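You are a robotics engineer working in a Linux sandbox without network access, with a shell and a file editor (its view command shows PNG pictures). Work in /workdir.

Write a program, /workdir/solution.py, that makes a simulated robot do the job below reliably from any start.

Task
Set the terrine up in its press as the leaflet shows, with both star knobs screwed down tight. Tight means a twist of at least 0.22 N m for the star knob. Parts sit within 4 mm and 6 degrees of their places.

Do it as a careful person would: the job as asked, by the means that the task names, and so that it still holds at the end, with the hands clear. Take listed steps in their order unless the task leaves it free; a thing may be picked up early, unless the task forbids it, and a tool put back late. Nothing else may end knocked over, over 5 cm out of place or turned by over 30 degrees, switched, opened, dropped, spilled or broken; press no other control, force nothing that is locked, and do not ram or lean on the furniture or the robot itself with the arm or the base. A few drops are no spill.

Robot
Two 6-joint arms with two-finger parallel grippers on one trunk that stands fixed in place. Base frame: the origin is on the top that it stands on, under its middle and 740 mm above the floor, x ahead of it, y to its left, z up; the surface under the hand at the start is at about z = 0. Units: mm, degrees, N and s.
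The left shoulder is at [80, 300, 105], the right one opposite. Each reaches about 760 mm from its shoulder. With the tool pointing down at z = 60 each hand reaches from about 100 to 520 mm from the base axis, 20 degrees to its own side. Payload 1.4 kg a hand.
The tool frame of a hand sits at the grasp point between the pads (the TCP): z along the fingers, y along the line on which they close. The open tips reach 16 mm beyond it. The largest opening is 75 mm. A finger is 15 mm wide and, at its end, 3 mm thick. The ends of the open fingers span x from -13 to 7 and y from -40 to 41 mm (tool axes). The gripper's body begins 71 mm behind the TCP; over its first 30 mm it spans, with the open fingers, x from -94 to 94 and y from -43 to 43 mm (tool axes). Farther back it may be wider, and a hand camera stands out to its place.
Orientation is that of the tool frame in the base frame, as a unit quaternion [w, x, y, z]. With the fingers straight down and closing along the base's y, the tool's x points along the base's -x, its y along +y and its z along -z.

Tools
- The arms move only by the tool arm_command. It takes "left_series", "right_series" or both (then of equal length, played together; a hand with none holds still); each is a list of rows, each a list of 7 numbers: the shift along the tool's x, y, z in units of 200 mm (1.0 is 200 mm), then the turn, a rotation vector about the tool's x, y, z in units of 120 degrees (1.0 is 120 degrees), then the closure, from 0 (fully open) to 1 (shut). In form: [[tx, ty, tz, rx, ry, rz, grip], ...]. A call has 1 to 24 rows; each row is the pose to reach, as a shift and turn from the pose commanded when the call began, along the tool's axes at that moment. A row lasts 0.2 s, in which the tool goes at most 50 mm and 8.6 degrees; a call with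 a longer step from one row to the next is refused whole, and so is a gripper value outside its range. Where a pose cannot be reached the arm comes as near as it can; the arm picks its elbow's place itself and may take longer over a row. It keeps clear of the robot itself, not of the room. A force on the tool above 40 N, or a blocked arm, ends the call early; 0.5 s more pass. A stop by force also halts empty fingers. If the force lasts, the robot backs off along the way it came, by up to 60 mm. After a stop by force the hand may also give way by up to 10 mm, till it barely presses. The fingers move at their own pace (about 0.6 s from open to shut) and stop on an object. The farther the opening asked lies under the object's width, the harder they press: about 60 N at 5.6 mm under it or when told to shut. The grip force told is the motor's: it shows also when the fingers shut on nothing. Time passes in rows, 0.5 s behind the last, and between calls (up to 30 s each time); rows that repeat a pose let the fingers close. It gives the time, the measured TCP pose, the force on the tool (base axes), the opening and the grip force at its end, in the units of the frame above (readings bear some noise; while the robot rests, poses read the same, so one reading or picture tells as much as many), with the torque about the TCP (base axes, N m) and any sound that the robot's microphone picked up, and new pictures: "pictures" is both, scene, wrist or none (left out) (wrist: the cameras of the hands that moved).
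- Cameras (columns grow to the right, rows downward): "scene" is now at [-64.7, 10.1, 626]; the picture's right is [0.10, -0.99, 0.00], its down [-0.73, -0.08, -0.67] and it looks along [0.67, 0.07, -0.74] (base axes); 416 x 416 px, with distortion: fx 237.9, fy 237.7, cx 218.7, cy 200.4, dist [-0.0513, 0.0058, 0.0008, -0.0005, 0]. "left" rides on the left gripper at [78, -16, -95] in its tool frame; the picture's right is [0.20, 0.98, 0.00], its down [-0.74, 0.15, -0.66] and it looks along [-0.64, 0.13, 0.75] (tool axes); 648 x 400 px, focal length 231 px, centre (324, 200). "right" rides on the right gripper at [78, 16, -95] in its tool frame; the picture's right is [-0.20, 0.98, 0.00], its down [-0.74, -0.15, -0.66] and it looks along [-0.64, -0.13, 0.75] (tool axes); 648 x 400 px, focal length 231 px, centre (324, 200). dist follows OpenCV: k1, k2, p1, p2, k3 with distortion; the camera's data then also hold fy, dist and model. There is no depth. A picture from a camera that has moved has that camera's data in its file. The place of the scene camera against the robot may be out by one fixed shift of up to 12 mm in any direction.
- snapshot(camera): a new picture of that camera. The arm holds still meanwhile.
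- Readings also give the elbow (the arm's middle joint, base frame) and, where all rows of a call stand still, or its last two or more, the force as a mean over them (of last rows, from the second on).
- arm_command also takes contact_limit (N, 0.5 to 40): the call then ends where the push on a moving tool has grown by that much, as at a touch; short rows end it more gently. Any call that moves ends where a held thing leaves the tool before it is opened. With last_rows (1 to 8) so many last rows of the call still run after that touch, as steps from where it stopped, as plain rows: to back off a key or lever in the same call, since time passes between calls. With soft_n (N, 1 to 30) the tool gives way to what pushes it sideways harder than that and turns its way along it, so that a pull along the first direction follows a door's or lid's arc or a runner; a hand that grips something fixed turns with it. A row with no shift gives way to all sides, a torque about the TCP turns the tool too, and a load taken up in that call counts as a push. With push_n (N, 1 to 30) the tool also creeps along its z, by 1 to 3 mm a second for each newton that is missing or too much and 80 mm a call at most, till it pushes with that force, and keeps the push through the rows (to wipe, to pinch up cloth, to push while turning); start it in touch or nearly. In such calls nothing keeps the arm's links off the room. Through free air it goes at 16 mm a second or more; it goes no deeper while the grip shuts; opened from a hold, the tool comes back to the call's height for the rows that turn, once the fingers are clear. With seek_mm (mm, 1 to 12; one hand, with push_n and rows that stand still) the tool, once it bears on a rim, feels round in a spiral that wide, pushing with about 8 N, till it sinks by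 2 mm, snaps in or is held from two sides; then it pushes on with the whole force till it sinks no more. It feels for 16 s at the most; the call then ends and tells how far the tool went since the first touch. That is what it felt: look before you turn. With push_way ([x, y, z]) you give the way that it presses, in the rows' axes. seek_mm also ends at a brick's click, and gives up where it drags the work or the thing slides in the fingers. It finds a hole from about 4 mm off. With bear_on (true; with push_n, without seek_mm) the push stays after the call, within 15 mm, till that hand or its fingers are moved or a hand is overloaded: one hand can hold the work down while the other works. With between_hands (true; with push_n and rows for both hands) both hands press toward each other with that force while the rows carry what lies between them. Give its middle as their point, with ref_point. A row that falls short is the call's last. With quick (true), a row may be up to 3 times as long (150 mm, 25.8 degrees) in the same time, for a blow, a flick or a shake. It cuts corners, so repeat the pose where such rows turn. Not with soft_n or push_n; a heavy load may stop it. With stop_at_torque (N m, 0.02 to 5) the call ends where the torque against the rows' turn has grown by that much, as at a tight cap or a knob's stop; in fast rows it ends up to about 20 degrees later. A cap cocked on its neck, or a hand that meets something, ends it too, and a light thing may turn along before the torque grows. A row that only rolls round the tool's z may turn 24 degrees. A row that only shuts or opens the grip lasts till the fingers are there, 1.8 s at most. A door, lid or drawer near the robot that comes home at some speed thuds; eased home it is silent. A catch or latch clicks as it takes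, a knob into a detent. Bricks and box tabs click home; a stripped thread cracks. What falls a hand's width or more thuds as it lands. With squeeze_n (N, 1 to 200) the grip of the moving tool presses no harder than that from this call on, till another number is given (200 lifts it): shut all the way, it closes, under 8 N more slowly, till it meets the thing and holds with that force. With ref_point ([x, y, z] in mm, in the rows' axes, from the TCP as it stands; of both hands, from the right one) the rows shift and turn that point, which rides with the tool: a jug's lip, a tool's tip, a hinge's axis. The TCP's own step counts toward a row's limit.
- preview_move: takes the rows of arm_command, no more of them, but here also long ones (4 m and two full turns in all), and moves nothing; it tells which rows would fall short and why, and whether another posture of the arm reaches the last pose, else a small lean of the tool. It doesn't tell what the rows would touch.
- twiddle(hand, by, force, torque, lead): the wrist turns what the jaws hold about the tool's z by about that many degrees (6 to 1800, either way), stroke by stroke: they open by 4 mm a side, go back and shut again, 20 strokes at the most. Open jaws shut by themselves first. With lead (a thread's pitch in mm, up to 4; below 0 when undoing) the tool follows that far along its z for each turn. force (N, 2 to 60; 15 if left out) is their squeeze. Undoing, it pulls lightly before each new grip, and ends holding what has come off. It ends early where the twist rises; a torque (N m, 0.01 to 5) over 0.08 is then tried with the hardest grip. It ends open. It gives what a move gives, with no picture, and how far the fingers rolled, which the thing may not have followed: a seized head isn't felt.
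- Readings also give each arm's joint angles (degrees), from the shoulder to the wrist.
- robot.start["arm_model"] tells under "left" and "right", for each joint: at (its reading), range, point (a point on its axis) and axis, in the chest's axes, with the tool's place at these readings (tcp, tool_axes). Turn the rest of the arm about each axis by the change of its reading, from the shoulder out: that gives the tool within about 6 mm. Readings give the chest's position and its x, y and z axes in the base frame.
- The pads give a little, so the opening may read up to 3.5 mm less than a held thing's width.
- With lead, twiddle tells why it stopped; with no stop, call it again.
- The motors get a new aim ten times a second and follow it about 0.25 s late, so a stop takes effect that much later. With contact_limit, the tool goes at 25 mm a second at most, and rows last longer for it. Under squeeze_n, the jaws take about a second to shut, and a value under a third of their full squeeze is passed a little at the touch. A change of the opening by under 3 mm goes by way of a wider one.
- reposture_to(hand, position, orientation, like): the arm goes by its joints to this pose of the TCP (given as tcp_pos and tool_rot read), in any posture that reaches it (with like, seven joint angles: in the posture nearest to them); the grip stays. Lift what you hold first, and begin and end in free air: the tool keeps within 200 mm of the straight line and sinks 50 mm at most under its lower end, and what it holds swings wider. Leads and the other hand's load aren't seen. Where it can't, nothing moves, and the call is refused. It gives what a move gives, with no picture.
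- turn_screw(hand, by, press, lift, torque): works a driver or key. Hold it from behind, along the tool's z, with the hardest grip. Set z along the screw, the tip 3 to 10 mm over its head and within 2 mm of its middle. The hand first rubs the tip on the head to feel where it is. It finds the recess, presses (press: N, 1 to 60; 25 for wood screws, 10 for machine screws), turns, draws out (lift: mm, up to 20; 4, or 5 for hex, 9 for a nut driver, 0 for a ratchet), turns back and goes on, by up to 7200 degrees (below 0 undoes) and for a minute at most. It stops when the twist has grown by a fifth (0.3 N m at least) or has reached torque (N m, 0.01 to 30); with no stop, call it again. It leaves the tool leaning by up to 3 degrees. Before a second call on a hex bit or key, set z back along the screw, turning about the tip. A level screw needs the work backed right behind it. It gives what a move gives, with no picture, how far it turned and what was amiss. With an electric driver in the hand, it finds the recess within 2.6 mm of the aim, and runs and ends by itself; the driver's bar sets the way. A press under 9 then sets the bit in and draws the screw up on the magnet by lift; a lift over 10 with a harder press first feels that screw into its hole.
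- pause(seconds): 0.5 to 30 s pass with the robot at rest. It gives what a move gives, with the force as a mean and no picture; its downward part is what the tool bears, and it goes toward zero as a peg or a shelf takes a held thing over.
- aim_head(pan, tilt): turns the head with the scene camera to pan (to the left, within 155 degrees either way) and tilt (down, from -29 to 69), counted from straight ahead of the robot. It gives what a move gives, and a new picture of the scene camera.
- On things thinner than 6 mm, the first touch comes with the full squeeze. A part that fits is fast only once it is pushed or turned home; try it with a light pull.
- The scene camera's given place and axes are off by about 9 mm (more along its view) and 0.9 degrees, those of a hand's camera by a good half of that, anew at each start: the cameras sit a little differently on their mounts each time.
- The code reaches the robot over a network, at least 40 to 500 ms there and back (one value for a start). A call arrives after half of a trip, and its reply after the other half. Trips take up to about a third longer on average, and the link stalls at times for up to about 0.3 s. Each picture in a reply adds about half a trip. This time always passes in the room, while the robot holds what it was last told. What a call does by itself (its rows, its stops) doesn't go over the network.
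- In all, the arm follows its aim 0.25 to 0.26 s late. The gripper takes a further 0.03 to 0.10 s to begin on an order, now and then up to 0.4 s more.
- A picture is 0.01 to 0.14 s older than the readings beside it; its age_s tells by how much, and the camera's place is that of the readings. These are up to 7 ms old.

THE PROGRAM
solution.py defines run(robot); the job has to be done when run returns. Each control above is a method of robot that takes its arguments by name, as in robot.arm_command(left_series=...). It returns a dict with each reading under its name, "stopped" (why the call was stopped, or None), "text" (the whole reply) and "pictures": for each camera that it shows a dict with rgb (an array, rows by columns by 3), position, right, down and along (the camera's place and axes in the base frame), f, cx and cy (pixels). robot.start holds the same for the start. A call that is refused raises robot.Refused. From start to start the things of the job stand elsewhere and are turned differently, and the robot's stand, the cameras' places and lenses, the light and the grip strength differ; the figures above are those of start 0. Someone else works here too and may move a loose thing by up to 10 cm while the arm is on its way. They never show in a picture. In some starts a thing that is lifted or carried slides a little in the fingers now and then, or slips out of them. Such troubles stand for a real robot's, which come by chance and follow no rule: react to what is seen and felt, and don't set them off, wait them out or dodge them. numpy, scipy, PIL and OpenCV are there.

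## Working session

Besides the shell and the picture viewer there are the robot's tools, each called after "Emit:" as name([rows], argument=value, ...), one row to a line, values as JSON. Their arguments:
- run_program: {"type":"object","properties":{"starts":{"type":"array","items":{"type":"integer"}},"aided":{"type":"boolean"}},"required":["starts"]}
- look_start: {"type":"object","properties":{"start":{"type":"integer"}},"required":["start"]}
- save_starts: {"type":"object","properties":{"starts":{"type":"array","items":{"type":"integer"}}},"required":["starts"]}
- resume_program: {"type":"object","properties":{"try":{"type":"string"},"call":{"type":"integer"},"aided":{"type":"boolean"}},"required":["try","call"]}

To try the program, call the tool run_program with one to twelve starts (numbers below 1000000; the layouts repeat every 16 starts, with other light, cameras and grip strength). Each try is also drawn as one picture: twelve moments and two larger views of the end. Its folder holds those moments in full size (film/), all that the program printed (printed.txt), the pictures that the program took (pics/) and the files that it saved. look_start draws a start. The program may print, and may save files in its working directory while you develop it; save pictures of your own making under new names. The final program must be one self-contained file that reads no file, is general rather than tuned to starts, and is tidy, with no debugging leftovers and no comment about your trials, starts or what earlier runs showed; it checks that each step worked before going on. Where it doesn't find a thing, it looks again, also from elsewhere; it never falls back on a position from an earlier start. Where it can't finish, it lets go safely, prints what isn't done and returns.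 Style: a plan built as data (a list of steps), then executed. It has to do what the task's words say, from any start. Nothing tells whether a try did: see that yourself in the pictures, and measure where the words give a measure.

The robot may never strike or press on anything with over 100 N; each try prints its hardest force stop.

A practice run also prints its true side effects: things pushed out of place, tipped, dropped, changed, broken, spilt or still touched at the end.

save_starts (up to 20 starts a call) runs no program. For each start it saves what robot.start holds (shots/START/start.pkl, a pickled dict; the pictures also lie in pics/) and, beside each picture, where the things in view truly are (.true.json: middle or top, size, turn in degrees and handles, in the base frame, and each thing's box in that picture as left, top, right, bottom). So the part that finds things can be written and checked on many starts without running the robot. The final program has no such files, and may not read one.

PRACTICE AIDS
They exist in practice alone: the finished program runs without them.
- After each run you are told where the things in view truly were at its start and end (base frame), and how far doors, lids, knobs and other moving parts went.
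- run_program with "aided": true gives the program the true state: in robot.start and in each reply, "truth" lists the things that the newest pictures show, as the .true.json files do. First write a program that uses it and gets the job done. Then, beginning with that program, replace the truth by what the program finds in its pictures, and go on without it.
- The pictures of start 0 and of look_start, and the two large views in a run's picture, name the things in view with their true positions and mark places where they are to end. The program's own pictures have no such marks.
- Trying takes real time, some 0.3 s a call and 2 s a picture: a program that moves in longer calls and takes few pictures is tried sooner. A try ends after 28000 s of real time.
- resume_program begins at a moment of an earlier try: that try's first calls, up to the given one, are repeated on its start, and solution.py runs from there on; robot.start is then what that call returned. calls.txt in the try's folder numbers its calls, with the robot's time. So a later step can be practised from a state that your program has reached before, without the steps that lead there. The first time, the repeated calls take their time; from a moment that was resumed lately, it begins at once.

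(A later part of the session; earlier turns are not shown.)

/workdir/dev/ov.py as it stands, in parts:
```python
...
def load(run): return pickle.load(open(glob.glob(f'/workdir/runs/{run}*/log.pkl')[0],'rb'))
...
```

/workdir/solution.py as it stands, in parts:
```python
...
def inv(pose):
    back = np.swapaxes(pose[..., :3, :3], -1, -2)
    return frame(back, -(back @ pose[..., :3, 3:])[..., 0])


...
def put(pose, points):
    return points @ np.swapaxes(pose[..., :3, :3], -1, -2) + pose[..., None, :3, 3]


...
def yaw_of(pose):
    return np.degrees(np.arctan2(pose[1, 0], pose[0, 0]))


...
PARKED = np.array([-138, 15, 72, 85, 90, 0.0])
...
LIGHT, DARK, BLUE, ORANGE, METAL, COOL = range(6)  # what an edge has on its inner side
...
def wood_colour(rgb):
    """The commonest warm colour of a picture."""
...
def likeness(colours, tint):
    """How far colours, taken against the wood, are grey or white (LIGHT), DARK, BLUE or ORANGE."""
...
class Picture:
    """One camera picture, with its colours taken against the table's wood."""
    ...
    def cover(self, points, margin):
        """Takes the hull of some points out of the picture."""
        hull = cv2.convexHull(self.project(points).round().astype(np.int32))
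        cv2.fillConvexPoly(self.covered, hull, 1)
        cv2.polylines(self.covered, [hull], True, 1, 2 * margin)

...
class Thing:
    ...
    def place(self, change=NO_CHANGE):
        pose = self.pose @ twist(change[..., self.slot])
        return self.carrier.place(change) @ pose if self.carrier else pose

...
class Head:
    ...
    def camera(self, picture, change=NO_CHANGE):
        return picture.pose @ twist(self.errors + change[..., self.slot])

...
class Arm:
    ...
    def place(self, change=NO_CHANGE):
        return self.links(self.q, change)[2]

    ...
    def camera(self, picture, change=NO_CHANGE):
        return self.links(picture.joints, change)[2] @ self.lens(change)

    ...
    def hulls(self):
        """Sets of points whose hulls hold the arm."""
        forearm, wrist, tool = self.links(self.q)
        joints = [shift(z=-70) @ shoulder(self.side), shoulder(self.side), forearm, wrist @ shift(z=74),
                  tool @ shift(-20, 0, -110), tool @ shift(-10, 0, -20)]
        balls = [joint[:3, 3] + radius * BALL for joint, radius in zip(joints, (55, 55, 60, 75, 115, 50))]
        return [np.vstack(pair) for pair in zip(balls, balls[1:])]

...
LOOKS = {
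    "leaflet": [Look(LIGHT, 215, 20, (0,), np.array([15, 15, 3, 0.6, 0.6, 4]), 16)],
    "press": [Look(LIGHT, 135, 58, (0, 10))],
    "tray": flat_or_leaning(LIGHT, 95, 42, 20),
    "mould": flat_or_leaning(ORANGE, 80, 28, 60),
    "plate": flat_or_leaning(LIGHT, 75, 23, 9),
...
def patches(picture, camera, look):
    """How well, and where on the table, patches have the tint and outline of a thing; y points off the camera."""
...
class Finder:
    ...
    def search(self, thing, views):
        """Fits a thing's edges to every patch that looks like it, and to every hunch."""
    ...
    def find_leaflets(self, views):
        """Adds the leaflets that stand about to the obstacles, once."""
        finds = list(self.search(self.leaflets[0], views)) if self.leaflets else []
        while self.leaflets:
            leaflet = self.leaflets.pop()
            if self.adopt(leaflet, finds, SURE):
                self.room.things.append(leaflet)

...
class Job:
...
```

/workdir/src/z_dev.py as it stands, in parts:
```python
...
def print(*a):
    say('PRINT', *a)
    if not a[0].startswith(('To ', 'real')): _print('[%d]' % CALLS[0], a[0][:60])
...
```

```bash
cd /workdir; cat src/i_job.py | head -330
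```

```text
# ---------------------------------------------------------------- the job

# A step: what is done with which part; the part beneath it and how much of its play in that one may be used;
# its place on the press; and how far above that place it begins to slide in.
Step = namedtuple("Step", "action kind base play x height entry")
PLAN = [
    Step("place", "tray", "press", 0, 0, 11, 8),
    Step("place", "mould", "tray", 1, 0, 15, 16),
    Step("place", "plate", "mould", (0.8, 0.2), 0, 60, 15),
    Step("place", "block", "plate", 1.2, -RING_X, 70, 7.5),
    Step("place", "block", "plate", 1.2, RING_X, 70, 7.5),
    Step("place", "bar", "press", 0, 0, 110, 24),
    Step("fasten", "knob", "press", 0, -STUD_X, 130, 4),
    Step("fasten", "knob", "press", 0, STUD_X, 130, 4),
]
TRIES = 10
HEAD_VIEWS, MORE_HEAD_VIEWS = ((0, 52), (32, 52), (-32, 52)), ((0, 69), (60, 55), (-60, 55))
HAND_VIEWS = ((520, 80), (500, 380), (230, 120))  # the points that the left hand looks at, and mirrored the right
# How a part may come to lie otherwise in the fingers: it slides, it swings, or it was gripped far from its middle.
SLIDE, SWING, OFF_MIDDLE = np.array([(3, 0.3, 5, 1.5, 6, 1), (6, 0.3, 6, 1.5, 18, 1), (40, 0.3, 2, 1, 2, 0.5)])
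PITCH, TIGHT_HEIGHT = 1.25, 122.0
STROKES = 34  # so many are enough to run a knob down
STIFF_TORQUE = 0.19  # N m that the wrist reads when a knob begins to bear on the bar
TIGHT_TORQUE = 0.38  # N m beyond the free-running reading; 0.22 are asked for
LIGHT_SQUEEZE = 10  # N, so that the fingers slip on a knob before they can drag the press round


class Descent:
    """Lowers what an arm holds.  goal(entered) tells the latest idea of the pose to aim at, outside or in."""

    def __init__(self, planner, arm, goal, entry):
        self.arm, self.thing, self.goal, self.entry = arm, arm.load, goal, entry
        self.aside, self.tried, self.entered = np.eye(4), np.eye(4), False
        hold = inv(self.thing.pose)
        cost, ways = planner.giving(arm, self.thing, goal(False), entry, [arm.grasp.grip], hold[None], 3)
        if not np.isfinite(cost[0]):
            raise Trouble(f"the {self.thing.kind} cannot be set down as it is held")
        self.way = ways[0]
        self.errors = RANDOM.normal(size=(400, 3)) * (1.6, 1.6, 0.7 * (self.thing.part.turns == 2))
        self.odds = np.ones(len(self.errors))

    def tool(self, height, motion=np.eye(4)):
        return shift(z=height) @ self.goal(self.entered) @ self.aside @ motion @ self.way @ inv(self.thing.pose)

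    def offset(self):
        return inv(self.goal(self.entered)) @ self.thing.place() @ inv(self.way)

    def height(self):
        return self.offset()[2, 3]

    def beside(self):
        return norm(self.offset()[:2, 3]) > 7

    def wiggle(self, height):
        phase = np.radians(np.arange(1, 25) * 30)
        size = 4.5 * abs(np.sin(phase / 4)) ** 0.5
        sway = size * np.sin(1.5 * phase) * 30 / max(self.thing.shape.half[0], 75)
        self.arm.trace(self.tool(height, shift(size * np.cos(phase), size * np.sin(phase)) @ turn(Z, sway)), 20)

    def step_aside(self):
        """Aims at where the opening likeliest is, now that it has not been found where it was tried."""
        def fits(first, second):
            x, y, yaw = np.moveaxis(abs(first - second), -1, 0)
            return np.maximum(x, y + np.radians(yaw) * self.thing.shape.half[0]) < 1.4

        self.odds[fits(self.errors, np.r_[self.tried[:2, 3], yaw_of(self.tried)])] *= 0.1
        x, y, yaw = self.errors[(fits(self.errors[:, None], self.errors) @ self.odds).argmax()]
        self.aside, self.entered = shift(x, y) @ turn(Z, yaw), False

    def sinks(self):
        """Tries to slide the part home, and tells whether it went."""
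        arm, inside, home = self.arm, self.entry - 3.5, min(self.entry / 2, 4)
        arm.glide(self.tool(max(self.entry - 7, 0)), 3)
        self.tried = self.offset()
        if self.height() > inside:
            self.wiggle(self.entry - 5)
        if self.height() > inside + 1 or self.beside():
            return False
        self.entered = True
        arm.glide(self.tool(2), 3)
        arm.push = 1.5
        arm.glide(self.tool(-1), 3)
        if self.height() > home:
            self.wiggle(-1)
        return self.height() < home and not self.beside()

    def bites(self):
        """Tries to start a knob on its thread, and tells whether it then withstands a light pull."""
        arm = self.arm
        arm.glide(self.tool(2), 3)
        self.tried, arm.push = self.offset(), 2
        self.wiggle(0)
        arm.trace(self.tool(-1, turn(Z, np.linspace(0, -FIRST_STROKE, 16)[1:])), 30)
        low, arm.push = self.height(), None
        arm.glide(self.tool(low + 6, turn(Z, -FIRST_STROKE)), 3)
        return self.height() < low + 2.5


class Job:
    def __init__(self, robot):
        self.belief = Belief()
        self.head = Head(robot, self.belief)
        self.arms = [Arm(robot, self.belief, name) for name in SIDES]
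        self.things = [Thing(self.belief, kind) for kind in ["press"] + [step.kind for step in PLAN]]
        self.press, self.room = self.things[0], Room(self.things)
        self.planner, self.finder = Planner(self.room, self.arms), Finder(self.belief, self.room)
        self.calibrated, self.done = set(), {}

    # ---- looking

    def first(self, kind):
        return next(thing for thing in self.things if thing.kind == kind)

    def unused(self, kind):
        """The parts of a kind that no step is done with; one that has got onto the press goes before the others."""
        parts = [thing for thing in self.things
                 if thing.kind == kind and thing.known and thing not in self.done.values()]
        return [thing for thing in parts if thing.place()[2, 3] > 30] or parts

    def look(self, arm, *things, least=LEAST_SUPPORT, slides=(SLIDE, SWING)):
        """Takes a picture and measures the things in it.  Tells of each whether it is there, or None."""
        picture, seen = arm.snap(), []
        for thing in things:
            others = [other for other in self.finder.others(thing)
                      if norm(other.place()[:2, 3] - thing.place()[:2, 3]) < 330]
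            if thing.held:
                drifts = slides
                self.belief.doubt(thing, SLIDE / 8)
            elif thing.carrier or thing is self.press:
                drifts = [ON_TABLE * (2 if thing.carrier else 4)]
            else:
                drifts = [ON_TABLE * 8] + [LEANING] * bool(self.finder.doubts(thing, thing.place()))
            seen.append(self.belief.observe(arm, picture, thing, others, drifts, least))
        return seen

    def lose(self, thing, why="is not where it was thought to be"):
        """Gives up an idea of where a thing is, so that it is looked for again."""
        self.finder.refuted.append((thing.kind, thing.place()))
        thing.forget()
        raise Trouble(f"the {thing.kind} {why}")

    def head_views(self, aims):
        pictures = [self.head.snap(pan, tilt) for pan, tilt in aims]
        for picture, arm in product(pictures, self.arms):
            for hull in arm.hulls():
                picture.cover(put(inv(self.head.camera(picture)), hull), 1)
        return [(self.head, picture) for picture in pictures]

    def further_views(self):
        """Yields views from ever other places: the head's first, then the hands'."""
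        yield self.head_views(MORE_HEAD_VIEWS)
        if self.press.known and not any(arm.load for arm in self.arms):
            for arm in self.arms:
                self.call(arm)
                for centre in [self.press.place()[:3, 3] + (0, 0, 60)] + [(x, y * arm.side, 0) for x, y in HAND_VIEWS]:
                    for q in self.planner.viewpoints(arm, centre, 2):
                        self.room.travel(arm, q)
                        yield [(arm, arm.snap())]

    def survey(self, step):
        """Finds the things afresh.  The part of the step may also have got onto the press."""
        for arm in self.arms:
            self.park(arm)
        finder, overview, further = self.finder, self.head_views(HEAD_VIEWS), self.further_views()
        finder.hunches.clear()
        if self.press.known:
            finder.suspect(step.kind, self.seat(step), step.entry, self.press)
        finder.find_leaflets(overview)
        finder.review(overview)
        finder.scan(overview, SURE)
        finder.map_clutter(overview)
        views = list(overview)
        while finder.missing and (more := next(further, None)):
            finder.scan(more, SURE)
            views += more
        finder.scan(views, LIKELY)
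        finder.map_clutter(overview)
        if not self.press.known:
            raise Trouble("the press is not to be seen")

    def inspect(self, thing):
        """Measures a part on the press afresh, from two sides."""
        arm, seen = self.call_any(), []
        self.belief.doubt(thing, ON_TABLE + ASKEW / 2)
        for q in self.planner.viewpoints(arm, thing.place()[:3, 3], 2):
            self.room.travel(arm, q)
            seen += self.look(arm, self.press, thing)[1:]
        if True not in seen:
            self.lose(thing)

    def study(self, arm, thing, pictures):
        """Measures a thing in pictures from different postures.  Returns its supports and the belief then."""
        supports = []
        for picture in pictures:
            self.belief.observe(arm, picture, thing, self.finder.others(thing))
            supports.append(thing.support)
            arm.wobble(0)
        return np.array(supports), self.belief.backup()

    def examine(self, knob):
        """Finds out, from three sides, how a loose knob lies; in doubt, it stands upright on the table."""
        def learn(tilt, yaw, error):
            self.belief.restore(naive)
            self.belief.assume(knob, shift(x, y) @ turn(Z, yaw) @ knob.shape.lying(tilt), error, spin=24)
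            supports, belief = self.study(arm, knob, pictures)
            return supports.sum() - 0.015 * error[Z] - 0.06 * (tilt > 0), supports, belief

        x, y, z = knob.middle[:3, 3]
        arm, pictures = max(self.arms, key=lambda arm: arm.side * y - 200 * arm.parked), []
        self.call(arm)
        for q in self.planner.viewpoints(arm, (x, y, z), 3):
            self.room.travel(arm, q)
            pictures.append(arm.snap())
        naive = self.belief.backup()
        _, supports, best = max((learn(*rest) for rest in KNOB_RESTS), key=lambda outcome: outcome[0])
        if not (supports > knob.part.match).any():
            self.belief.restore(naive)
            self.lose(knob)
        self.belief.restore(best)

    def calibrate(self, arm):
        """Learns the camera's mount from the fingers, and the joints' errors from views of the press.

        A misfit in the first picture would mislead all later ones, so each picture is tried as the first.
        """
        def learn(order):
            self.belief.restore(naive)
            return self.study(arm, self.press, order)

        pictures = []
        arm.unlearn()
        self.belief.doubt(self.press, ON_TABLE)
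        for q in self.planner.viewpoints(arm, self.press.place()[:3, 3] + (0, 0, 30), 7):
            self.room.travel(arm, q)
            if not pictures:
                arm.see_fingers()
                naive = self.belief.backup()
            pictures.append(arm.snap())
            supports, best = max((learn(pictures[i:] + pictures[:i]) for i in range(len(pictures))),
                                 key=lambda outcome: outcome[0].sum())
            self.belief.restore(best)
            if (supports > 0.47).sum() >= 4:
                self.calibrated.add(arm)
                return
        self.lose(self.press)

    # ---- moving

    def fold(self, arm):
        """Draws an arm in, about where it points, but not so far inward that it would meet the head's pole."""
        self.room.travel(arm, np.r_[np.clip(arm.q[0], -120, 60), READY[1:]])

    def park(self, arm):
        """Takes an arm out of the way; with a load it only swings outward."""
        if arm.load:
            self.room.travel(arm, np.r_[-50, READY[1:]])
        elif not arm.parked:
            self.fold(arm)
            arm.follow([PARKED], 44)

    def call(self, arm):
        """Makes room for an arm and brings it out; the first time, its errors are measured."""
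        for other in self.arms:
            if other is not arm:
                self.park(other)
        if arm.parked:
            arm.follow([READY], 44)
        elif arm.adrift:
            self.fold(arm)
        if arm.adrift:
            arm.take_aim()
        if arm not in self.calibrated:
            self.calibrate(arm)

    def call_any(self):
        """Calls the arm that is out already, or else the one nearer to the press."""
        arm = min(self.arms, key=lambda arm: (arm.parked, -arm.side * self.press.place()[1, 3]))
        self.call(arm)
        return arm

    def withdraw(self, arm, far):
        """Draws a hand back, or lifts its load, in a way that is within its reach."""
        ways = [backed(arm.place(), far), arm.place() @ shift(z=-far)] * (not arm.load)
        for goal in ways + [shift(z=far) @ arm.place(), shift(z=far / 2) @ arm.place()]:
            if leeway(arm.posture(goal)) > -2:
                return arm.glide(goal, 6 if arm.load else 8)

    def approach(self, thing, choice, far):
        """Brings the open fingers round a thing, measuring it on the way."""
        arm, before = choice.arm, thing.place()
        self.call(arm)
        arm.grasp, arm.opening = choice, choice.grip.opening
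        self.room.travel(arm, arm.posture(backed(thing.place() @ choice.reach, far)))
        # A part that lies otherwise than is thought may still show many of its edges.
        wary = self.finder.doubts(thing, before) < 2 and not thing.carrier
        for distance in (32, 8):
            least = (thing.part.match if distance > 8 else thing.support - 0.22) if wary else 0
            if self.look(arm, thing, least=max(least, LEAST_SUPPORT)) != [True]:
                self.lose(thing)
            moved = untwist(inv(before) @ thing.place())
            if distance > 8 and (norm(moved[:3]) > 14 or norm(moved[3:]) > 10):
                raise Trouble(f"the {thing.kind} lies otherwise than was thought")
            arm.glide(backed(thing.place() @ choice.reach, distance))
        arm.settle(thing.place() @ choice.reach, 1.2, 3)

    def take(self, thing, choice):
        """Grips a thing and lifts it."""
        arm = choice.arm
        self.approach(thing, choice, 65)
        off = untwist(inv(arm.place()) @ thing.place() @ choice.reach)
        arm.grip(0)
        if not arm.holds():
            arm.grip(choice.grip.opening)
            self.lose(thing)
        meant = twist(off * (1, 0, 1, 0, 1, 0)) @ inv(choice.hold)
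        self.belief.assume(thing, meant, (1.2, 0.4, 1.2, 0.8, 1.2, 0.6), arm)
        arm.load = thing
        self.withdraw(arm, 25)
        self.check_load(arm, slides=(SLIDE, SWING, OFF_MIDDLE))
        if thing.support < NO_SUPPORT:
            raise Trouble(f"the {thing.kind} is not held as was meant")
        arm.check_slide()

    def check_load(self, arm, *marks, **options):
        """Measures the load in the fingers, and the marks beneath it."""
        if not arm.holds():
            arm.drop()
            raise Trouble("the part has slipped out of the fingers")
```

```bash
cd /workdir; cat src/i_job.py | tail -n +331
```

```text
        return self.look(arm, *marks, arm.load, **options)[:-1]

    def release(self, arm, carrier):
        """Lets go of the load where it stands and draws back."""
        thing = arm.load
        arm.relax()
        self.belief.hand_over(thing, carrier, (0.8, 0.8, 1.5, 1, 1, 1))
        arm.load = None
        arm.grip(min(arm.width + 15, WIDEST))
        self.withdraw(arm, 40)

    def set_down(self, arm, spot):
        """Puts the load on the table."""
        thing, descent = arm.load, Descent(self.planner, arm, lambda _: shift(z=arm.overhang()) @ spot, 0)
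        self.room.travel(arm, arm.posture(descent.tool(16)))
        self.check_load(arm)
        arm.glide(descent.tool(4), 4)
        arm.push = 1
        arm.glide(descent.tool(-1.5), 3)
        self.release(arm, None)
        self.belief.assume(thing, upright(thing.middle, 0), ON_TABLE * 2)
        if tilt_of(spot) < 30:
            self.look(arm, thing)

    def stand_up(self, knob):
        """Makes sure that a knob stands on its hub.  If it has fallen over, it is rolled back a part at a time."""
        for _ in range(5):
            self.examine(knob)
            if tilt_of(knob.place()) < 30:
                return
            choice = self.planner.rolling(knob)
            if choice.arm:
                self.take(knob, choice)
                self.put_loads_down()
        raise Trouble("the knob has fallen over and cannot be stood up")

    def seat(self, step, entered=False):
        """Where a step's part is aimed at: as near its place on the press as lets it enter the part beneath.

        Once it has entered, the walls guide it, and it is aimed at the very place.
        """
        base = inv(self.press.place()) @ self.first(step.base).place()
        yaw = (yaw_of(base) + 90) % 180 - 90
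        off = base[:2, 3] + (0, step.x * np.radians(yaw))
        x, y = (0, 0) if entered else np.sign(off) * np.maximum(abs(off) - step.play, 0)
        return self.press.place() @ shift(step.x + x, y, step.height) @ turn(Z, yaw)

    def fetch(self, step):
        """Takes a part for a step; if no one grasp will do, it is first moved to where one does."""
        goal = self.seat(step)
        for hop in range(3):
            loose = self.unused(step.kind)
            if not loose:
                raise Trouble(f"no {step.kind} is to be seen")
            choice, thing = min(((self.planner.choose(thing, goal, step.entry), thing) for thing in loose),
                                key=lambda pair: pair[0].cost)
            cost, spot = self.planner.relay(thing, goal, step.entry) if choice.cost > 45 else (np.inf, None)
            if cost < choice.cost - 10 * hop:
                choice = self.planner.choose(thing, spot, 0)
            else:
                spot = None
            if choice.arm:
                self.take(thing, choice)
                if spot is None:
                    return choice.arm
                self.set_down(choice.arm, spot)
            elif tilt_of(thing.place()) > 80:  # a block that lies may as well be stood on its other end
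                self.belief.assume(thing, thing.place() @ shift(z=thing.shape.height) @ turn(X, 180), FLAT)
        self.lose(thing, "cannot be brought to its place from where it seems to be")

    def insert(self, arm, step, test):
        """Carries the load to its place and tries it there, each time a little aside, till it passes the test."""
        marks = dict.fromkeys([self.press, self.first(step.base)])
        descent = Descent(self.planner, arm, lambda entered: self.seat(step, entered), step.entry)
        self.room.travel(arm, arm.posture(descent.tool(step.entry + 14)))
        seen = self.check_load(arm, *marks)
        for attempt in range(5):
            arm.check_slide()
            arm.settle(descent.tool(step.entry + 7), 1.5, 2)
            seen += self.check_load(arm, *marks)
            if True not in seen and False in seen:
                self.lose(self.press)
            arm.settle(descent.tool(step.entry + 4), 0.7, 5)
            if test(descent):
                return
            arm.push = None
            arm.glide(shift(z=step.entry + 7 - descent.height()) @ arm.place(), 4)
            descent.step_aside()
        raise Trouble(f"the {step.kind} does not go in")

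    def sits_well(self, thing, step):
        offset = shift(-step.x, 0, -step.height) @ thing.pose
        yaw = (yaw_of(offset) + 90) % 180 - 90 if thing.part.turns == 2 else 0
        down = offset[2, 3] < max(4, step.entry / 3)
        return down and norm(offset[:2, 3]) < 3.5 and np.hypot(yaw, tilt_of(offset)) < 5

    def in_place(self, step):
        """The step's part if, after some trouble, it proves to sit in its place all the same."""
        for thing in self.unused(step.kind):
            if thing.carrier is self.press:
                self.inspect(thing)
                if self.sits_well(thing, step):
                    return thing
        return None

    # ---- the actions of the plan, which return their part

    def place(self, step):
        """Sets a part in its place and checks in a picture that it sits there."""
        thing = self.in_place(step)
        if not thing:
            arm = self.fetch(step)
            thing = arm.load
            self.insert(arm, step, Descent.sinks)
            self.release(arm, self.press)
            seen = self.look(arm, *dict.fromkeys([self.press, self.first(step.base)]), thing)[-1]
            if not (seen and self.sits_well(thing, step)):
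                raise Trouble(f"the {step.kind} is not seen to sit well")
        self.belief.constrain(thing, upright(thing.pose, step.height), (9, 9, 0.4, 0.3, 0.3, 9))
        self.press.riders.append(thing)
        return thing

    def fasten(self, step):
        """Starts a knob on its stud and screws it tight."""
        knob = self.in_place(step)
        if not knob:
            for loose in self.unused(step.kind):
                if step.kind in self.finder.troubled and loose.middle[2, 3] < 45:
                    self.stand_up(loose)
            arm = self.fetch(step)
            knob = arm.load
            self.insert(arm, step, Descent.bites)
            self.release(arm, self.press)
            self.belief.assume(knob, shift(step.x, 0, step.height) @ turn(Z, yaw_of(knob.pose)),
                               (0.4, 0.4, 1, 0.5, 0.5, 4), self.press)
            self.look(arm, self.press, knob)
        if not self.tighten(knob):
            self.belief.assume(knob, self.seat(step) @ turn(Z, yaw_of(knob.pose)), ON_TABLE + ASKEW)
            raise Trouble("the knob has not taken to its thread")
        return knob

    def tighten(self, knob):
        """Spins a knob down in a light grip and, when it stops, turns it on in a firm one.  Tells if it is tight."""
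        choice = self.planner.turning(knob)
        if not choice.arm:
            raise Trouble("the knob is out of reach")
        arm, free = choice.arm, []
        self.approach(knob, choice._replace(grip=choice.grip._replace(opening=56)), 40)

        def swing(start, end, opening, **options):
            arm.opening = opening
            angles = np.linspace(start, end, 2 + int(abs(end - start) / 7))[1:]
            arm.trace(knob.place() @ turn(Z, -angles) @ choice.reach, 40, **options)
            return arm.reply[arm.name + "_wrist_torque"][Z]

        for stroke in range(STROKES + 6):
            arm.push = 1.5 if stroke < 4 else None
            torque = swing(0, STROKE, 0, squeeze_n=LIGHT_SQUEEZE)
            arm.push = None
            if not arm.holds():
                self.lose(knob)
            knob.pose[2, 3] = max(knob.pose[2, 3] - PITCH * STROKE / 360, TIGHT_HEIGHT)
            idle = np.clip(np.median(free), 0.04, 0.15) if free else 0.1
            free.append(torque)
            if torque > STIFF_TORQUE or stroke >= STROKES:
                swing(STROKE, STROKE / 2, 56)
                arm.grip(0)
                for angle in np.arange(STROKE / 2, STROKE, 1.2):
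                    if swing(angle, angle + 1.2, 0) > idle + TIGHT_TORQUE:
                        arm.relax()
                        arm.grip(56)
                        self.withdraw(arm, 40)
                        return True
            swing(STROKE, 0, 56)
        return False

    # ---- going through the plan

    def free_hands(self):
        """After trouble, gets the hands and their loads clear of the work."""
        for arm in self.arms:
            arm.push, arm.adrift = None, True
            if not arm.load and arm.opening < WIDEST:
                arm.grip(min(max(arm.width + 15 * (arm.opening == 0), arm.opening), WIDEST))
            if not arm.parked and self.room.gaps(arm, arm.q, arm.width, arm.load) < 22:
                self.withdraw(arm, 30)
            if arm.load:
                self.check_load(arm)

    def put_loads_down(self):
        for arm in self.arms:
            if arm.load:
                self.set_down(arm, self.planner.resting_place(arm))

    def carry_out(self, step):
        """Does a step, trying again after trouble, and tells whether it is done."""
        for attempt in range(TRIES):
            self.planner.whim = 2.0 * attempt
            try:
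                if attempt:
                    self.free_hands()
                if attempt % 3 == 2:
                    self.calibrated.clear()
                if self.finder.missing:
                    self.survey(step)
                if any(arm.load for arm in self.arms):
                    self.put_loads_down()
                    self.survey(step)
                if not self.calibrated:
                    self.call_any()
                self.done[step] = getattr(self, step.action)(step)
                return True
            except MISHAPS as trouble:
                print(f"To {step.action} the {step.kind}: {trouble}.")
                self.finder.troubled.add(step.kind)
        return False

    def stand_down(self):
        """Leaves the hands empty and clear.  A load for which there is no room is lowered till it touches."""
        for attempt in range(6):
            with suppress(*MISHAPS):
                for arm in self.arms:
                    if arm.load and attempt > 2:
                        arm.lower_load()
                if attempt or len(self.done) < len(PLAN):
                    self.free_hands()
                    self.put_loads_down()
                for arm in self.arms:
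                    self.park(arm)
                return
        print("The hands could not be parked.")

    def run(self):
        for arm in self.arms:
            with suppress(Trouble):
                arm.follow([np.r_[arm.q[0], READY[1:]], PARKED], 44)
        for step in PLAN:
            if not self.carry_out(step):
                break
        self.stand_down()
        left = [f"{step.action} the {step.kind}" for step in PLAN if step not in self.done]
        print("Not done: " + ", ".join(left) + "." if left else "The terrine is in its press and both knobs are tight.")


def run(robot):
    Job(robot).run()
```

View /workdir/runs/027_start111/pics/000_scene.png

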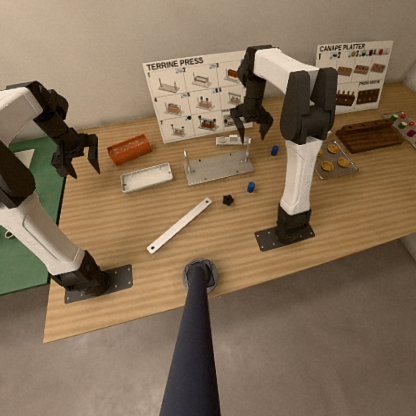

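```bash
cd /workdir; ls runs/027_start111 runs/027_start108; ls runs/027_start111/pics | wc -l; head -20 runs/027_start111/calls.txt | cut -c1-200; cat dev/sv.py; cat dev/ov.py
```

```text
runs/027_start108:
calls.txt
film
film.png
pics
printed.txt
solution.py

runs/027_start111:
calls.txt
film
film.png
pics
printed.txt
solution.py
126
1 6.3 s arm_command
2 7.2 s arm_command
3 12.6 s arm_command
4 13.6 s arm_command
5 14.8 s aim_head
6 16.3 s aim_head
7 18.2 s aim_head
8 32.5 s aim_head
9 34.3 s aim_head
10 36.8 s aim_head
11 52.0 s aim_head
12 53.5 s aim_head
13 55.4 s aim_head
14 71.5 s aim_head
15 73.4 s aim_head
16 75.9 s aim_head
17 99.9 s aim_head
18 101.4 s aim_head
19 103.3 s aim_head
20 119.2 s aim_head
# first survey, offline, on logged head pictures
from ov import *
import time
NAMES = {'terrine press': 'press', 'drip tray': 'tray', 'terrine mould': 'mould', 'pressing plate': 'plate', 'bridge bar': 'bar', 'pusher block': 'block', 'star knob': 'knob'}
class R:
    start=pickle.load(open('/workdir/shots/0/start.pkl','rb'))
def survey(E):
    job=Job(R());job.head.wood=E[0]['wood']
    views=[]
    for e in E:
        p=Picture(e['data'],e['wood'])
        for arm,q in zip(job.arms,e['q']):
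            arm.q=q
            for hull in arm.hulls(): p.cover(put(inv(job.head.camera(p)),hull),1)
        views.append((job.head,p))
    return job,views
if __name__=='__main__':
  for r in sys.argv[1:]:
    L=load(r);E=[e for e in L if e['kind']=='scene'][:3];job,views=survey(E);f=job.finder;t0=time.process_time();out=[]
    old=f.adopt
    def adopt(thing,finds,least):
        finds=list(finds);ok=old(thing,finds,least)
        if thing.part:
            T=[t for e in E for t in e['truth'] if NAMES.get(t['name'])==thing.kind]
            free=[x for x in finds if not f.taken(thing,x.pose)]
            a=max([x.merit for x in free if x.error[2]<1 and tilt_of(x.pose)<45],default=0);b=max([x.merit for x in free if x.error[2]>1 or tilt_of(x.pose)>45],default=0)
            d=min(norm(thing.place()[:2,3]-t['centre'][:2]) for t in T) if ok else -1
            out.append('%s %.2f/%.2f%s'%(thing.kind[:2],a,b,' !!' if b>a or d>20 or d<0 else ''))
        return ok
    f.adopt=adopt;f.find_leaflets(views);f.scan(views,SURE)
    print(r[-2:],' '.join(out),'%.0fs'%(time.process_time()-t0),flush=True)
import os;os.environ['OPENBLAS_NUM_THREADS']='1'
import pickle,sys,glob
from core import *
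np.set_printoptions(precision=2, suppress=True, linewidth=200)
def load(run): return pickle.load(open(glob.glob(f'/workdir/runs/{run}*/log.pkl')[0],'rb'))
def pic(e):
    p=Picture(e['data'],e['wood']);p.covered=np.unpackbits(e['covered'])[:p.covered.size].reshape(p.covered.shape);return p
def sight(e,p=None,shape=None):
    return Sighting(p or pic(e),shape or SHAPES[e['thing']],e['seen'],e['spread'],[(SHAPES[k],q) for k,q in e['others']])
def draw(e,refit=True,size=640,over=True,gamma=0.75,pad=12):
    S=sight(e);f=S.fit() if refit else (e['fit'] and Fit(*e['fit']))
    off=f.offset if f else np.zeros(6)
    pts,px,out,ln,c=S.visible(off)
    if len(px)<3: px=np.array([[0,0],[647,399.]]);over=False
    lo=np.maximum(px.min(0)-pad,0).astype(int);hi=np.minimum(px.max(0)+pad,S.picture.size).astype(int)
    k=min(size/(hi-lo)[0],size*0.75/(hi-lo)[1])
    im=(255*(e['data']['rgb'][lo[1]:hi[1],lo[0]:hi[0]]/255.)**gamma).astype(np.uint8)
    im=cv2.resize(im,None,fx=k,fy=k,interpolation=cv2.INTER_CUBIC)
    if over:
        m,cl=S.picture.edges_near(px,out,c,2)
        for p,w in zip(px,cl):
            q=((p+0.5-lo)*k-0.5).round().astype(int);cv2.circle(im,tuple(map(int,q)),1,(0,255,0) if w>0.4 else (255,0,255),-1)
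    o=np.zeros((int(size*0.75)+1,size+1,3),np.uint8);o[:im.shape[0],:im.shape[1]]=im
    cv2.putText(o,'%d %s%s %s'%(e['n'],e['thing'],'*'*e['held'],f and '%.2f'%f.support),(3,14),0,0.5,(255,255,0),1)
    return o
def mont(ims,cols=2,name='a'):
    while len(ims)%cols: ims.append(np.zeros_like(ims[0]))
    cv2.imwrite(f'/workdir/v/{name}.png',np.vstack([np.hstack(ims[i:i+cols]) for i in range(0,len(ims),cols)])[...,::-1])
if __name__=='__main__':
    L=load(sys.argv[1]);kind=sys.argv[2];ns=list(map(int,sys.argv[3:]))
    E=[e for e in L if e['kind']=='obs' and e['thing']==kind and (not ns or e['n'] in ns)]
    n=len(E);size=640 if n<=4 else 430 if n<=9 else 320
    mont([draw(e,size=size,over=not os.environ.get('RAW'),refit=not os.environ.get('OLD')) for e in E[:16]],2 if n<=4 else 3 if n<=9 else 4,os.environ.get('O','a'))
```

```bash
cd /workdir; cat src/e_arm.py | head -70; cat runs/027_start111/pics/007_scene.json; cat mk.sh; cat py
```

```text
# ---------------------------------------------------------------- the robot

WIDEST = 75.0
# An arm's errors: the joints' zero points, their passing wobble, the camera's mount and the arm's foot.
ZEROS, WOBBLE, MOUNT, FOOT = slice(0, 6), slice(6, 12), slice(12, 18), slice(18, 24)
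WOBBLE_SIZE = np.array([0.15, 0.13, 0.16, 0.22, 0.16, 0.16])
ARM_ERROR_SIZE = np.r_[1, 1, 1.2, 2.4, 2.2, 2.2, WOBBLE_SIZE, 5, 5, 6, 0.45, 0.45, 0.45, 3, 3, 2, 0.3, 0.3, 0.01]
HEAD_ERROR_SIZE = np.array([6, 6, 9, 0.7, 0.7, 0.7])


class Head:
    """The scene camera."""

    def __init__(self, robot, belief):
        self.robot, self.errors = robot, np.zeros(6)
        self.slot = belief.enlist(self, HEAD_ERROR_SIZE)
        self.wood = wood_colour(robot.start["pictures"]["scene"]["rgb"])

    def correct(self, change):
        self.errors += change

    def camera(self, picture, change=NO_CHANGE):
        return picture.pose @ twist(self.errors + change[..., self.slot])

    def snap(self, pan, tilt):
        return Picture(self.robot.aim_head(pan=pan, tilt=tilt)["pictures"]["scene"], self.wood)


class Arm:
    """One arm: where it truly is, and moves that make up for its joints' friction and sag."""

    def __init__(self, robot, belief, name):
        self.robot, self.belief, self.name, self.side = robot, belief, name, SIDES[name]
        self.slot = belief.enlist(self, ARM_ERROR_SIZE)
        self.unlearn()
        self.wood = wood_colour(robot.start["pictures"][name]["rgb"])
        self.load, self.grasp, self.push, self.opening, self.q = None, None, None, WIDEST, None
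        self.read(robot.start)
        self.aim, self.bend, self.opened, self.adrift = self.q, np.zeros(6), WIDEST, False
        self.fingers, self.mounts, self.barred = Thing(belief, "fingers"), [], []
        self.note_mount(robot.start["pictures"][name])

    @property
    def parked(self):
        return abs(self.q - PARKED).max() < 5

    def correct(self, change):
        self.errors += change

    def unlearn(self):
        self.errors = np.r_[np.zeros(21), 0.4 * self.side, -0.6, 0]
        self.belief.fade(self.slot, 0, ARM_ERROR_SIZE)

    def wobble(self, keep):
        """The joints' passing errors change; this share of them stays."""
        self.errors[WOBBLE] *= keep
        self.belief.fade(self.slot[WOBBLE], keep, WOBBLE_SIZE)

    def foot(self, errors):
        return shoulder(self.side) @ twist(errors[..., FOOT]) @ inv(shoulder(self.side))

    def links(self, q, change=NO_CHANGE):
        errors = self.errors + change[..., self.slot]
        foot = self.foot(errors)
        return [foot @ link for link in links(self.side, q + errors[..., ZEROS] + errors[..., WOBBLE])]

    def tool(self, q):
        """The true pose of the tool when the joints read q."""
{"position": [-69.7, -0.0, 618.9], "right": [0.0001, -1.0, 0.0], "down": [-0.7884, -0.0001, -0.6152], "along": [0.6152, 0.0001, -0.7884], "f": 187.9, "cx": 218.7, "cy": 200.4, "fy": 187.7, "dist": [-0.0513, 0.0058, 0.0008, -0.0005, 0], "model": "radial", "age_s": 0.045}#!/bin/bash
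# mk.sh [extra files]: development build
cd /workdir/src; cat [a-i]_*.py z_dev.py "$@" > ../solution.py; cat [a-i]_*.py > ../dev/core.py; python3 -m py_compile ../solution.py
PYTHONPATH=/workdir/dev:$PYTHONPATH OPENBLAS_NUM_THREADS=1 exec python3 "$@"
```

```bash
cd /workdir; ls runs/027_start111/pics | grep png | head -12; ./py -c "
import cv2,numpy as np
ims=[cv2.imread('runs/027_start111/pics/%03d_scene.png'%i) for i in (7,8,9,10,11,12)]
cv2.imwrite('v/a.png',np.vstack([np.hstack(ims[:3]),np.hstack(ims[3:])]))
"
```

```text
000_left.png
000_right.png
000_scene.png
007_scene.png
008_scene.png
009_scene.png
010_scene.png
011_scene.png
012_scene.png
013_scene.png
014_scene.png
015_scene.png
```

View /workdir/v/a.png

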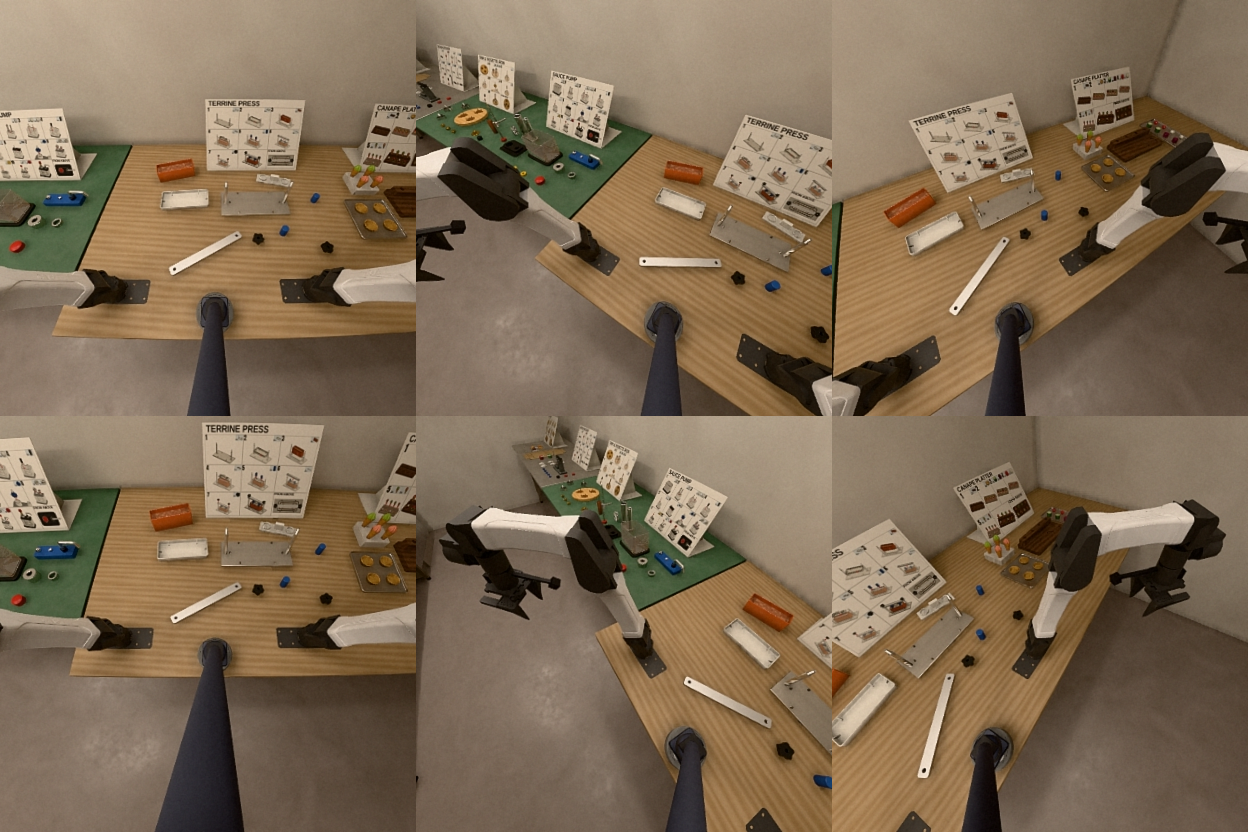

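```bash
cd /workdir; cat > dev/rp.py <<'EOF'
# replay of the first survey on a run's saved pictures
from ov import *
import json,time
def data(path):
    d=json.load(open(path[:-4]+'.json'));d['rgb']=cv2.imread(path)[...,::-1].copy();return d
def setup(run,n=3,skip=0):
    class R: start=pickle.load(open('/workdir/shots/0/start.pkl','rb'))
    job=Job(R());job.head.wood=wood_colour(data(f'{run}/pics/000_scene.png')['rgb'])
    files=sorted(glob.glob(f'{run}/pics/*_scene.png'))[1+skip:1+skip+n]
    views=[]
    for f in files:
        p=Picture(data(f),job.head.wood)
        for arm in job.arms:
            arm.q=PARKED.copy()
            for hull in arm.hulls(): p.cover(put(inv(job.head.camera(p)),hull),1)
        views.append((job.head,p))
    return job,views
if __name__=='__main__':
    job,views=setup(sys.argv[1],6);f=job.finder
    print(job.head.wood,[wood_colour(p.data['rgb']) for _,p in views])
    f.find_leaflets(views[:3])
    for t in job.room.things:
        if t.kind=='leaflet': print('leaflet',t.place()[:3,3],yaw_of(t.place()))
    for eye,p in views:
        cam=eye.camera(p)
        print([(round(float(s),2),sp[:2,3].round(),round(float(yaw_of(sp)))) for s,sp in patches(p,cam,LOOKS['press'][0])])
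        print('   ',[(round(float(x.merit),2),x.pose[:2,3].round(),round(float(yaw_of(x.pose)))) for x in f.search(job.press,[(eye,p)])])
    ims=[np.hstack([(likeness(p.image,LIGHT)*255).astype(np.uint8) for _,p in views[i:i+3]]) for i in (0,3)]
    cv2.imwrite('/workdir/v/a.png',np.vstack(ims))
    p=views[0][1];print(p.image[205,255],p.image[200,185],p.image[230,330],p.image[250,210])
EOF
./mk.sh; ./py dev/rp.py runs/027_start111 | cut -c1-400; cat src/[a-i]_*.py > solution.py
```

```text
[110.06  92.25  76.48] [array([158.04, 121.58,  80.2 ], dtype=float32), array([149.3 , 114.12,  73.38], dtype=float32), array([154.41, 118.42,  77.19], dtype=float32), array([101.1 ,  84.11,  68.83], dtype=float32), array([150.71, 115.19,  74.2 ], dtype=float32), array([103.63,  86.54,  71.25], dtype=float32)]
[]
    []
[]
    []
[]
    []
[]
    []
[(0.31, array([-28.,   0.]), -125)]
    [(0.54, array([-32.,  -7.]), -123)]
[]
    []
[1.29 1.34 1.32] [2.05 2.23 2.34] [1.28 1.15 0.85] [2.08 2.29 2.51]
```

View /workdir/v/a.png

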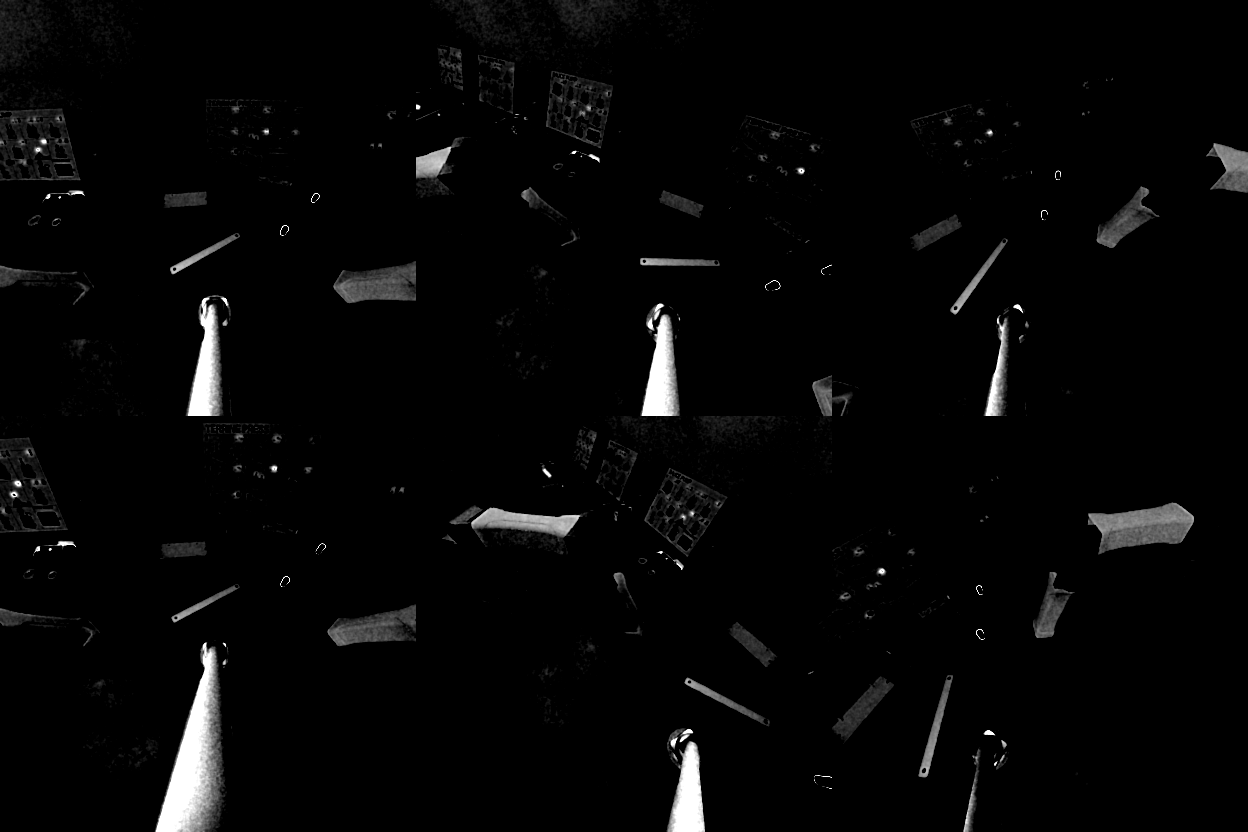

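```bash
cd /workdir; ls runs/027_start108/pics | grep png | awk '{printf "%s ", $1}' | sed 's/.png//g' | cut -c1-3000; echo; awk '{print $1,$2,$4}' runs/027_start108/calls.txt | grep -n "snapshot\|aim_head" | awk -F: '{print $2}' | awk '{printf "%s:%s:%s ",$1,$2,substr($3,1,1)}' | cut -c1-3500
```

```text
000_left 000_right 000_scene 007_scene 008_scene 009_scene 013_left 014_left 017_left 020_left 023_left 026_left 028_left 037_left 041_left 043_left 053_left 057_left 059_left 068_left 072_left 075_left 087_left 094_right 095_right 098_right 100_right 103_right 107_right 109_right 115_right 118_right 120_right 134_right 136_right 138_right 146_right 148_right 151_right 162_right 169_left 171_left 177_left 180_left 182_left 195_left 197_left 199_left 207_left 209_left 211_left 224_left 230_right 232_right 238_right 240_right 244_right 257_right 259_right 261_right 351_left 354_left 361_left 364_left 366_left 380_left 382_left 387_scene 388_scene 389_scene 390_scene 391_scene 392_scene 396_left 398_left 400_left 402_left 404_left 406_left 408_left 410_left 418_right 420_right 422_right 424_right 426_right 429_right 431_right 434_right 441_scene 442_scene 443_scene 444_scene 445_scene 446_scene 450_left 451_left 453_left 455_left 457_left 459_left 462_left 464_left 466_left 468_left 470_left 472_left 478_right 479_right 481_right 483_right 486_right 488_right 490_right 492_right 497_scene 498_scene 499_scene 500_scene 501_scene 502_scene 506_left 508_left 510_left 512_left 514_left 516_left 518_left 520_left 527_right 529_right 531_right 534_right 536_right 538_right 540_right 542_right 544_right 546_right 548_right 553_scene 554_scene 555_scene 556_scene 557_scene 558_scene 562_left 564_left 566_left 568_left 570_left 572_left 574_left 576_left 583_right 585_right 587_right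 591_right 593_right 596_right 598_right 601_right 607_scene 608_scene 609_scene 610_scene 611_scene 612_scene 616_left 617_left 619_left 621_left 624_left 626_left 629_left 631_left 634_left 636_left 639_left 641_left 643_left 650_right 651_right 653_right 655_right 658_right 660_right 662_right 664_right 667_right 669_right 672_right 674_right 676_right 682_scene 683_scene 684_scene 685_scene 686_scene 687_scene 691_left 693_left 695_left 697_left 699_left 701_left 703_left 705_left 712_right 714_right 716_right 718_right 720_right 722_right 724_right 728_right 733_scene 734_scene 735_scene 736_scene 737_scene 738_scene 742_left 744_left 746_left 748_left 750_left 752_left 754_left 756_left 763_right 765_right 767_right 769_right 771_right 773_right 775_right 778_right 787_scene 788_scene 789_scene 790_scene 791_scene 792_scene 796_left 797_left 799_left 802_left 804_left 806_left 808_left 810_left 813_left 815_left 818_left 820_left 822_left 830_right 831_right 833_right 835_right 837_right 839_right 842_right 844_right 846_right 848_right 850_right 852_right 855_right 858_right 860_right 862_right 869_scene 870_scene 871_scene 872_scene 873_scene 874_scene 878_left 884_right 886_right 888_right 

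5:15.0:a 6:16.5:a 7:18.4:a 10:48.1:s 11:48.4:s 13:53.3:s 15:59.8:s 17:66.8:s 19:76.3:s 21:78.8:s 28:89.4:s 31:97.1:s 33:99.6:s 41:112.7:s 44:123.0:s 46:125.1:s 53:135.9:s 56:147.1:s 59:150.8:s 69:167.8:s 75:187.8:s 76:188.1:s 78:192.3:s 80:197.9:s 82:209.6:s 85:228.5:s 87:231.2:s 92:239.1:s 95:246.8:s 97:249.9:s 109:270.1:s 111:277.7:s 113:280.1:s 120:290.1:s 122:294.8:s 124:298.1:s 134:314.9:s 140:336.4:s 142:338.7:s 148:347.5:s 150:352.7:s 152:356.0:s 164:375.8:s 166:381.4:s 168:383.9:s 175:394.4:s 177:398.9:s 179:402.0:s 191:422.4:s 196:444.0:s 198:446.5:s 204:455.4:s 206:460.0:s 209:464.7:s 221:490.7:s 223:497.5:s 225:499.6:s 307:792.0:s 309:794.5:s 316:804.8:s 319:812.8:s 321:816.0:s 334:843.4:s 336:849.4:s 341:861.0:a 342:862.5:a 343:864.4:a 344:868.1:a 345:870.0:a 346:872.6:a 350:882.1:s 352:886.2:s 354:888.8:s 356:894.9:s 358:898.1:s 360:901.5:s 362:905.9:s 364:910.9:s 371:931.9:s 373:936.2:s 375:939.4:s 377:944.0:s 379:947.3:s 382:954.5:s 384:958.0:s 387:968.0:s 393:991.5:a 394:993.1:a 395:995.0:a 396:998.5:a 397:1000.4:a 398:1003.0:a 402:1012.0:s 403:1012.4:s 405:1018.0:s 407:1026.0:s 409:1039.5:s 411:1055.4:s 413:1061.9:s 415:1064.9:s 417:1071.1:s 419:1076.3:s 421:1080.7:s 423:1084.7:s 429:1102.5:s 430:1102.8:s 432:1107.5:s 434:1116.1:s 436:1127.0:s 438:1145.6:s 440:1150.1:s 442:1154.4:s 447:1175.6:a 448:1177.1:a 449:1179.0:a 450:1182.8:a 451:1184.7:a 452:1187.2:a 456:1196.5:s 458:1200.6:s 460:1204.0:s 462:1209.3:s 464:1212.8:s 466:1215.7:s 468:1219.8:s 470:1223.2:s 477:1241.9:s 479:1246.7:s 481:1249.6:s 483:1255.3:s 485:1258.9:s 487:1262.9:s 489:1266.7:s 491:1273.2:s 493:1287.5:s 495:1293.5:s 497:1296.5:s 502:1315.5:a 503:1317.1:a 504:1319.0:a 505:1322.7:a 506:1324.5:a 507:1327.1:a 511:1336.6:s 513:1340.9:s 515:1343.7:s 517:1348.2:s 519:1351.7:s 521:1355.2:s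 523:1358.8:s 525:1363.7:s 532:1382.5:s 534:1388.0:s 536:1391.4:s 539:1399.3:s 541:1403.0:s 544:1410.4:s 546:1414.2:s 549:1421.6:s 555:1445.2:a 556:1446.8:a 557:1448.7:a 558:1452.4:a 559:1454.3:a 560:1456.9:a 564:1466.5:s 565:1466.8:s 567:1470.5:s 569:1477.6:s 572:1493.1:s 574:1509.3:s 577:1517.2:s 579:1520.2:s 582:1529.2:s 584:1532.3:s 586:1538.2:s 588:1541.6:s 590:1546.6:s 597:1565.3:s 598:1565.6:s 600:1570.7:s 602:1578.9:s 605:1593.9:s 607:1609.4:s 609:1615.3:s 611:1618.0:s 613:1623.0:s 615:1626.5:s 618:1634.0:s 620:1637.8:s 622:1644.0:s 628:1667.9:a 629:1669.5:a 630:1671.4:a 631:1675.1:a 632:1677.0:a 633:1679.6:a 637:1688.8:s 639:1693.1:s 641:1696.5:s 643:1700.9:s 645:1704.2:s 647:1707.5:s 649:1711.7:s 651:1717.7:s 658:1738.2:s 660:1742.2:s 662:1746.4:s 664:1752.6:s 666:1756.4:s 668:1762.2:s 670:1766.1:s 673:1774.4:s 678:1798.6:a 679:1800.2:a 680:1802.1:a 681:1805.9:a 682:1807.8:a 683:1810.3:a 687:1819.7:s 689:1825.0:s 691:1827.7:s 693:1833.4:s 695:1837.0:s 697:1841.9:s 699:1845.2:s 701:1850.1:s 708:1869.2:s 710:1872.7:s 712:1875.7:s 714:1881.2:s 716:1884.8:s 718:1888.3:s 720:1891.7:s 723:1899.0:s 731:1932.2:a 732:1933.7:a 733:1935.7:a 734:1939.2:a 735:1941.1:a 736:1943.7:a 740:1953.1:s 741:1953.4:s 743:1958.2:s 746:1969.4:s 748:1982.0:s 750:1998.2:s 752:2002.7:s 754:2005.6:s 757:2013.9:s 759:2018.3:s 762:2025.2:s 764:2028.3:s 766:2035.0:s 773:2056.2:s 774:2056.5:s 776:2060.4:s 778:2069.5:s 780:2081.1:s 782:2096.7:s 785:2103.9:s 787:2107.1:s 789:2111.3:s 791:2114.9:s 793:2119.0:s 795:2122.3:s 798:2130.6:s 801:2148.5:s 803:2152.0:s 805:2154.4:s 811:2177.4:a 812:2179.0:a 813:2180.9:a 814:2184.6:a 815:2186.4:a 816:2189.0:a 820:2197.9:s 826:2213.8:s 828:2217.6:s 830:2222.
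```

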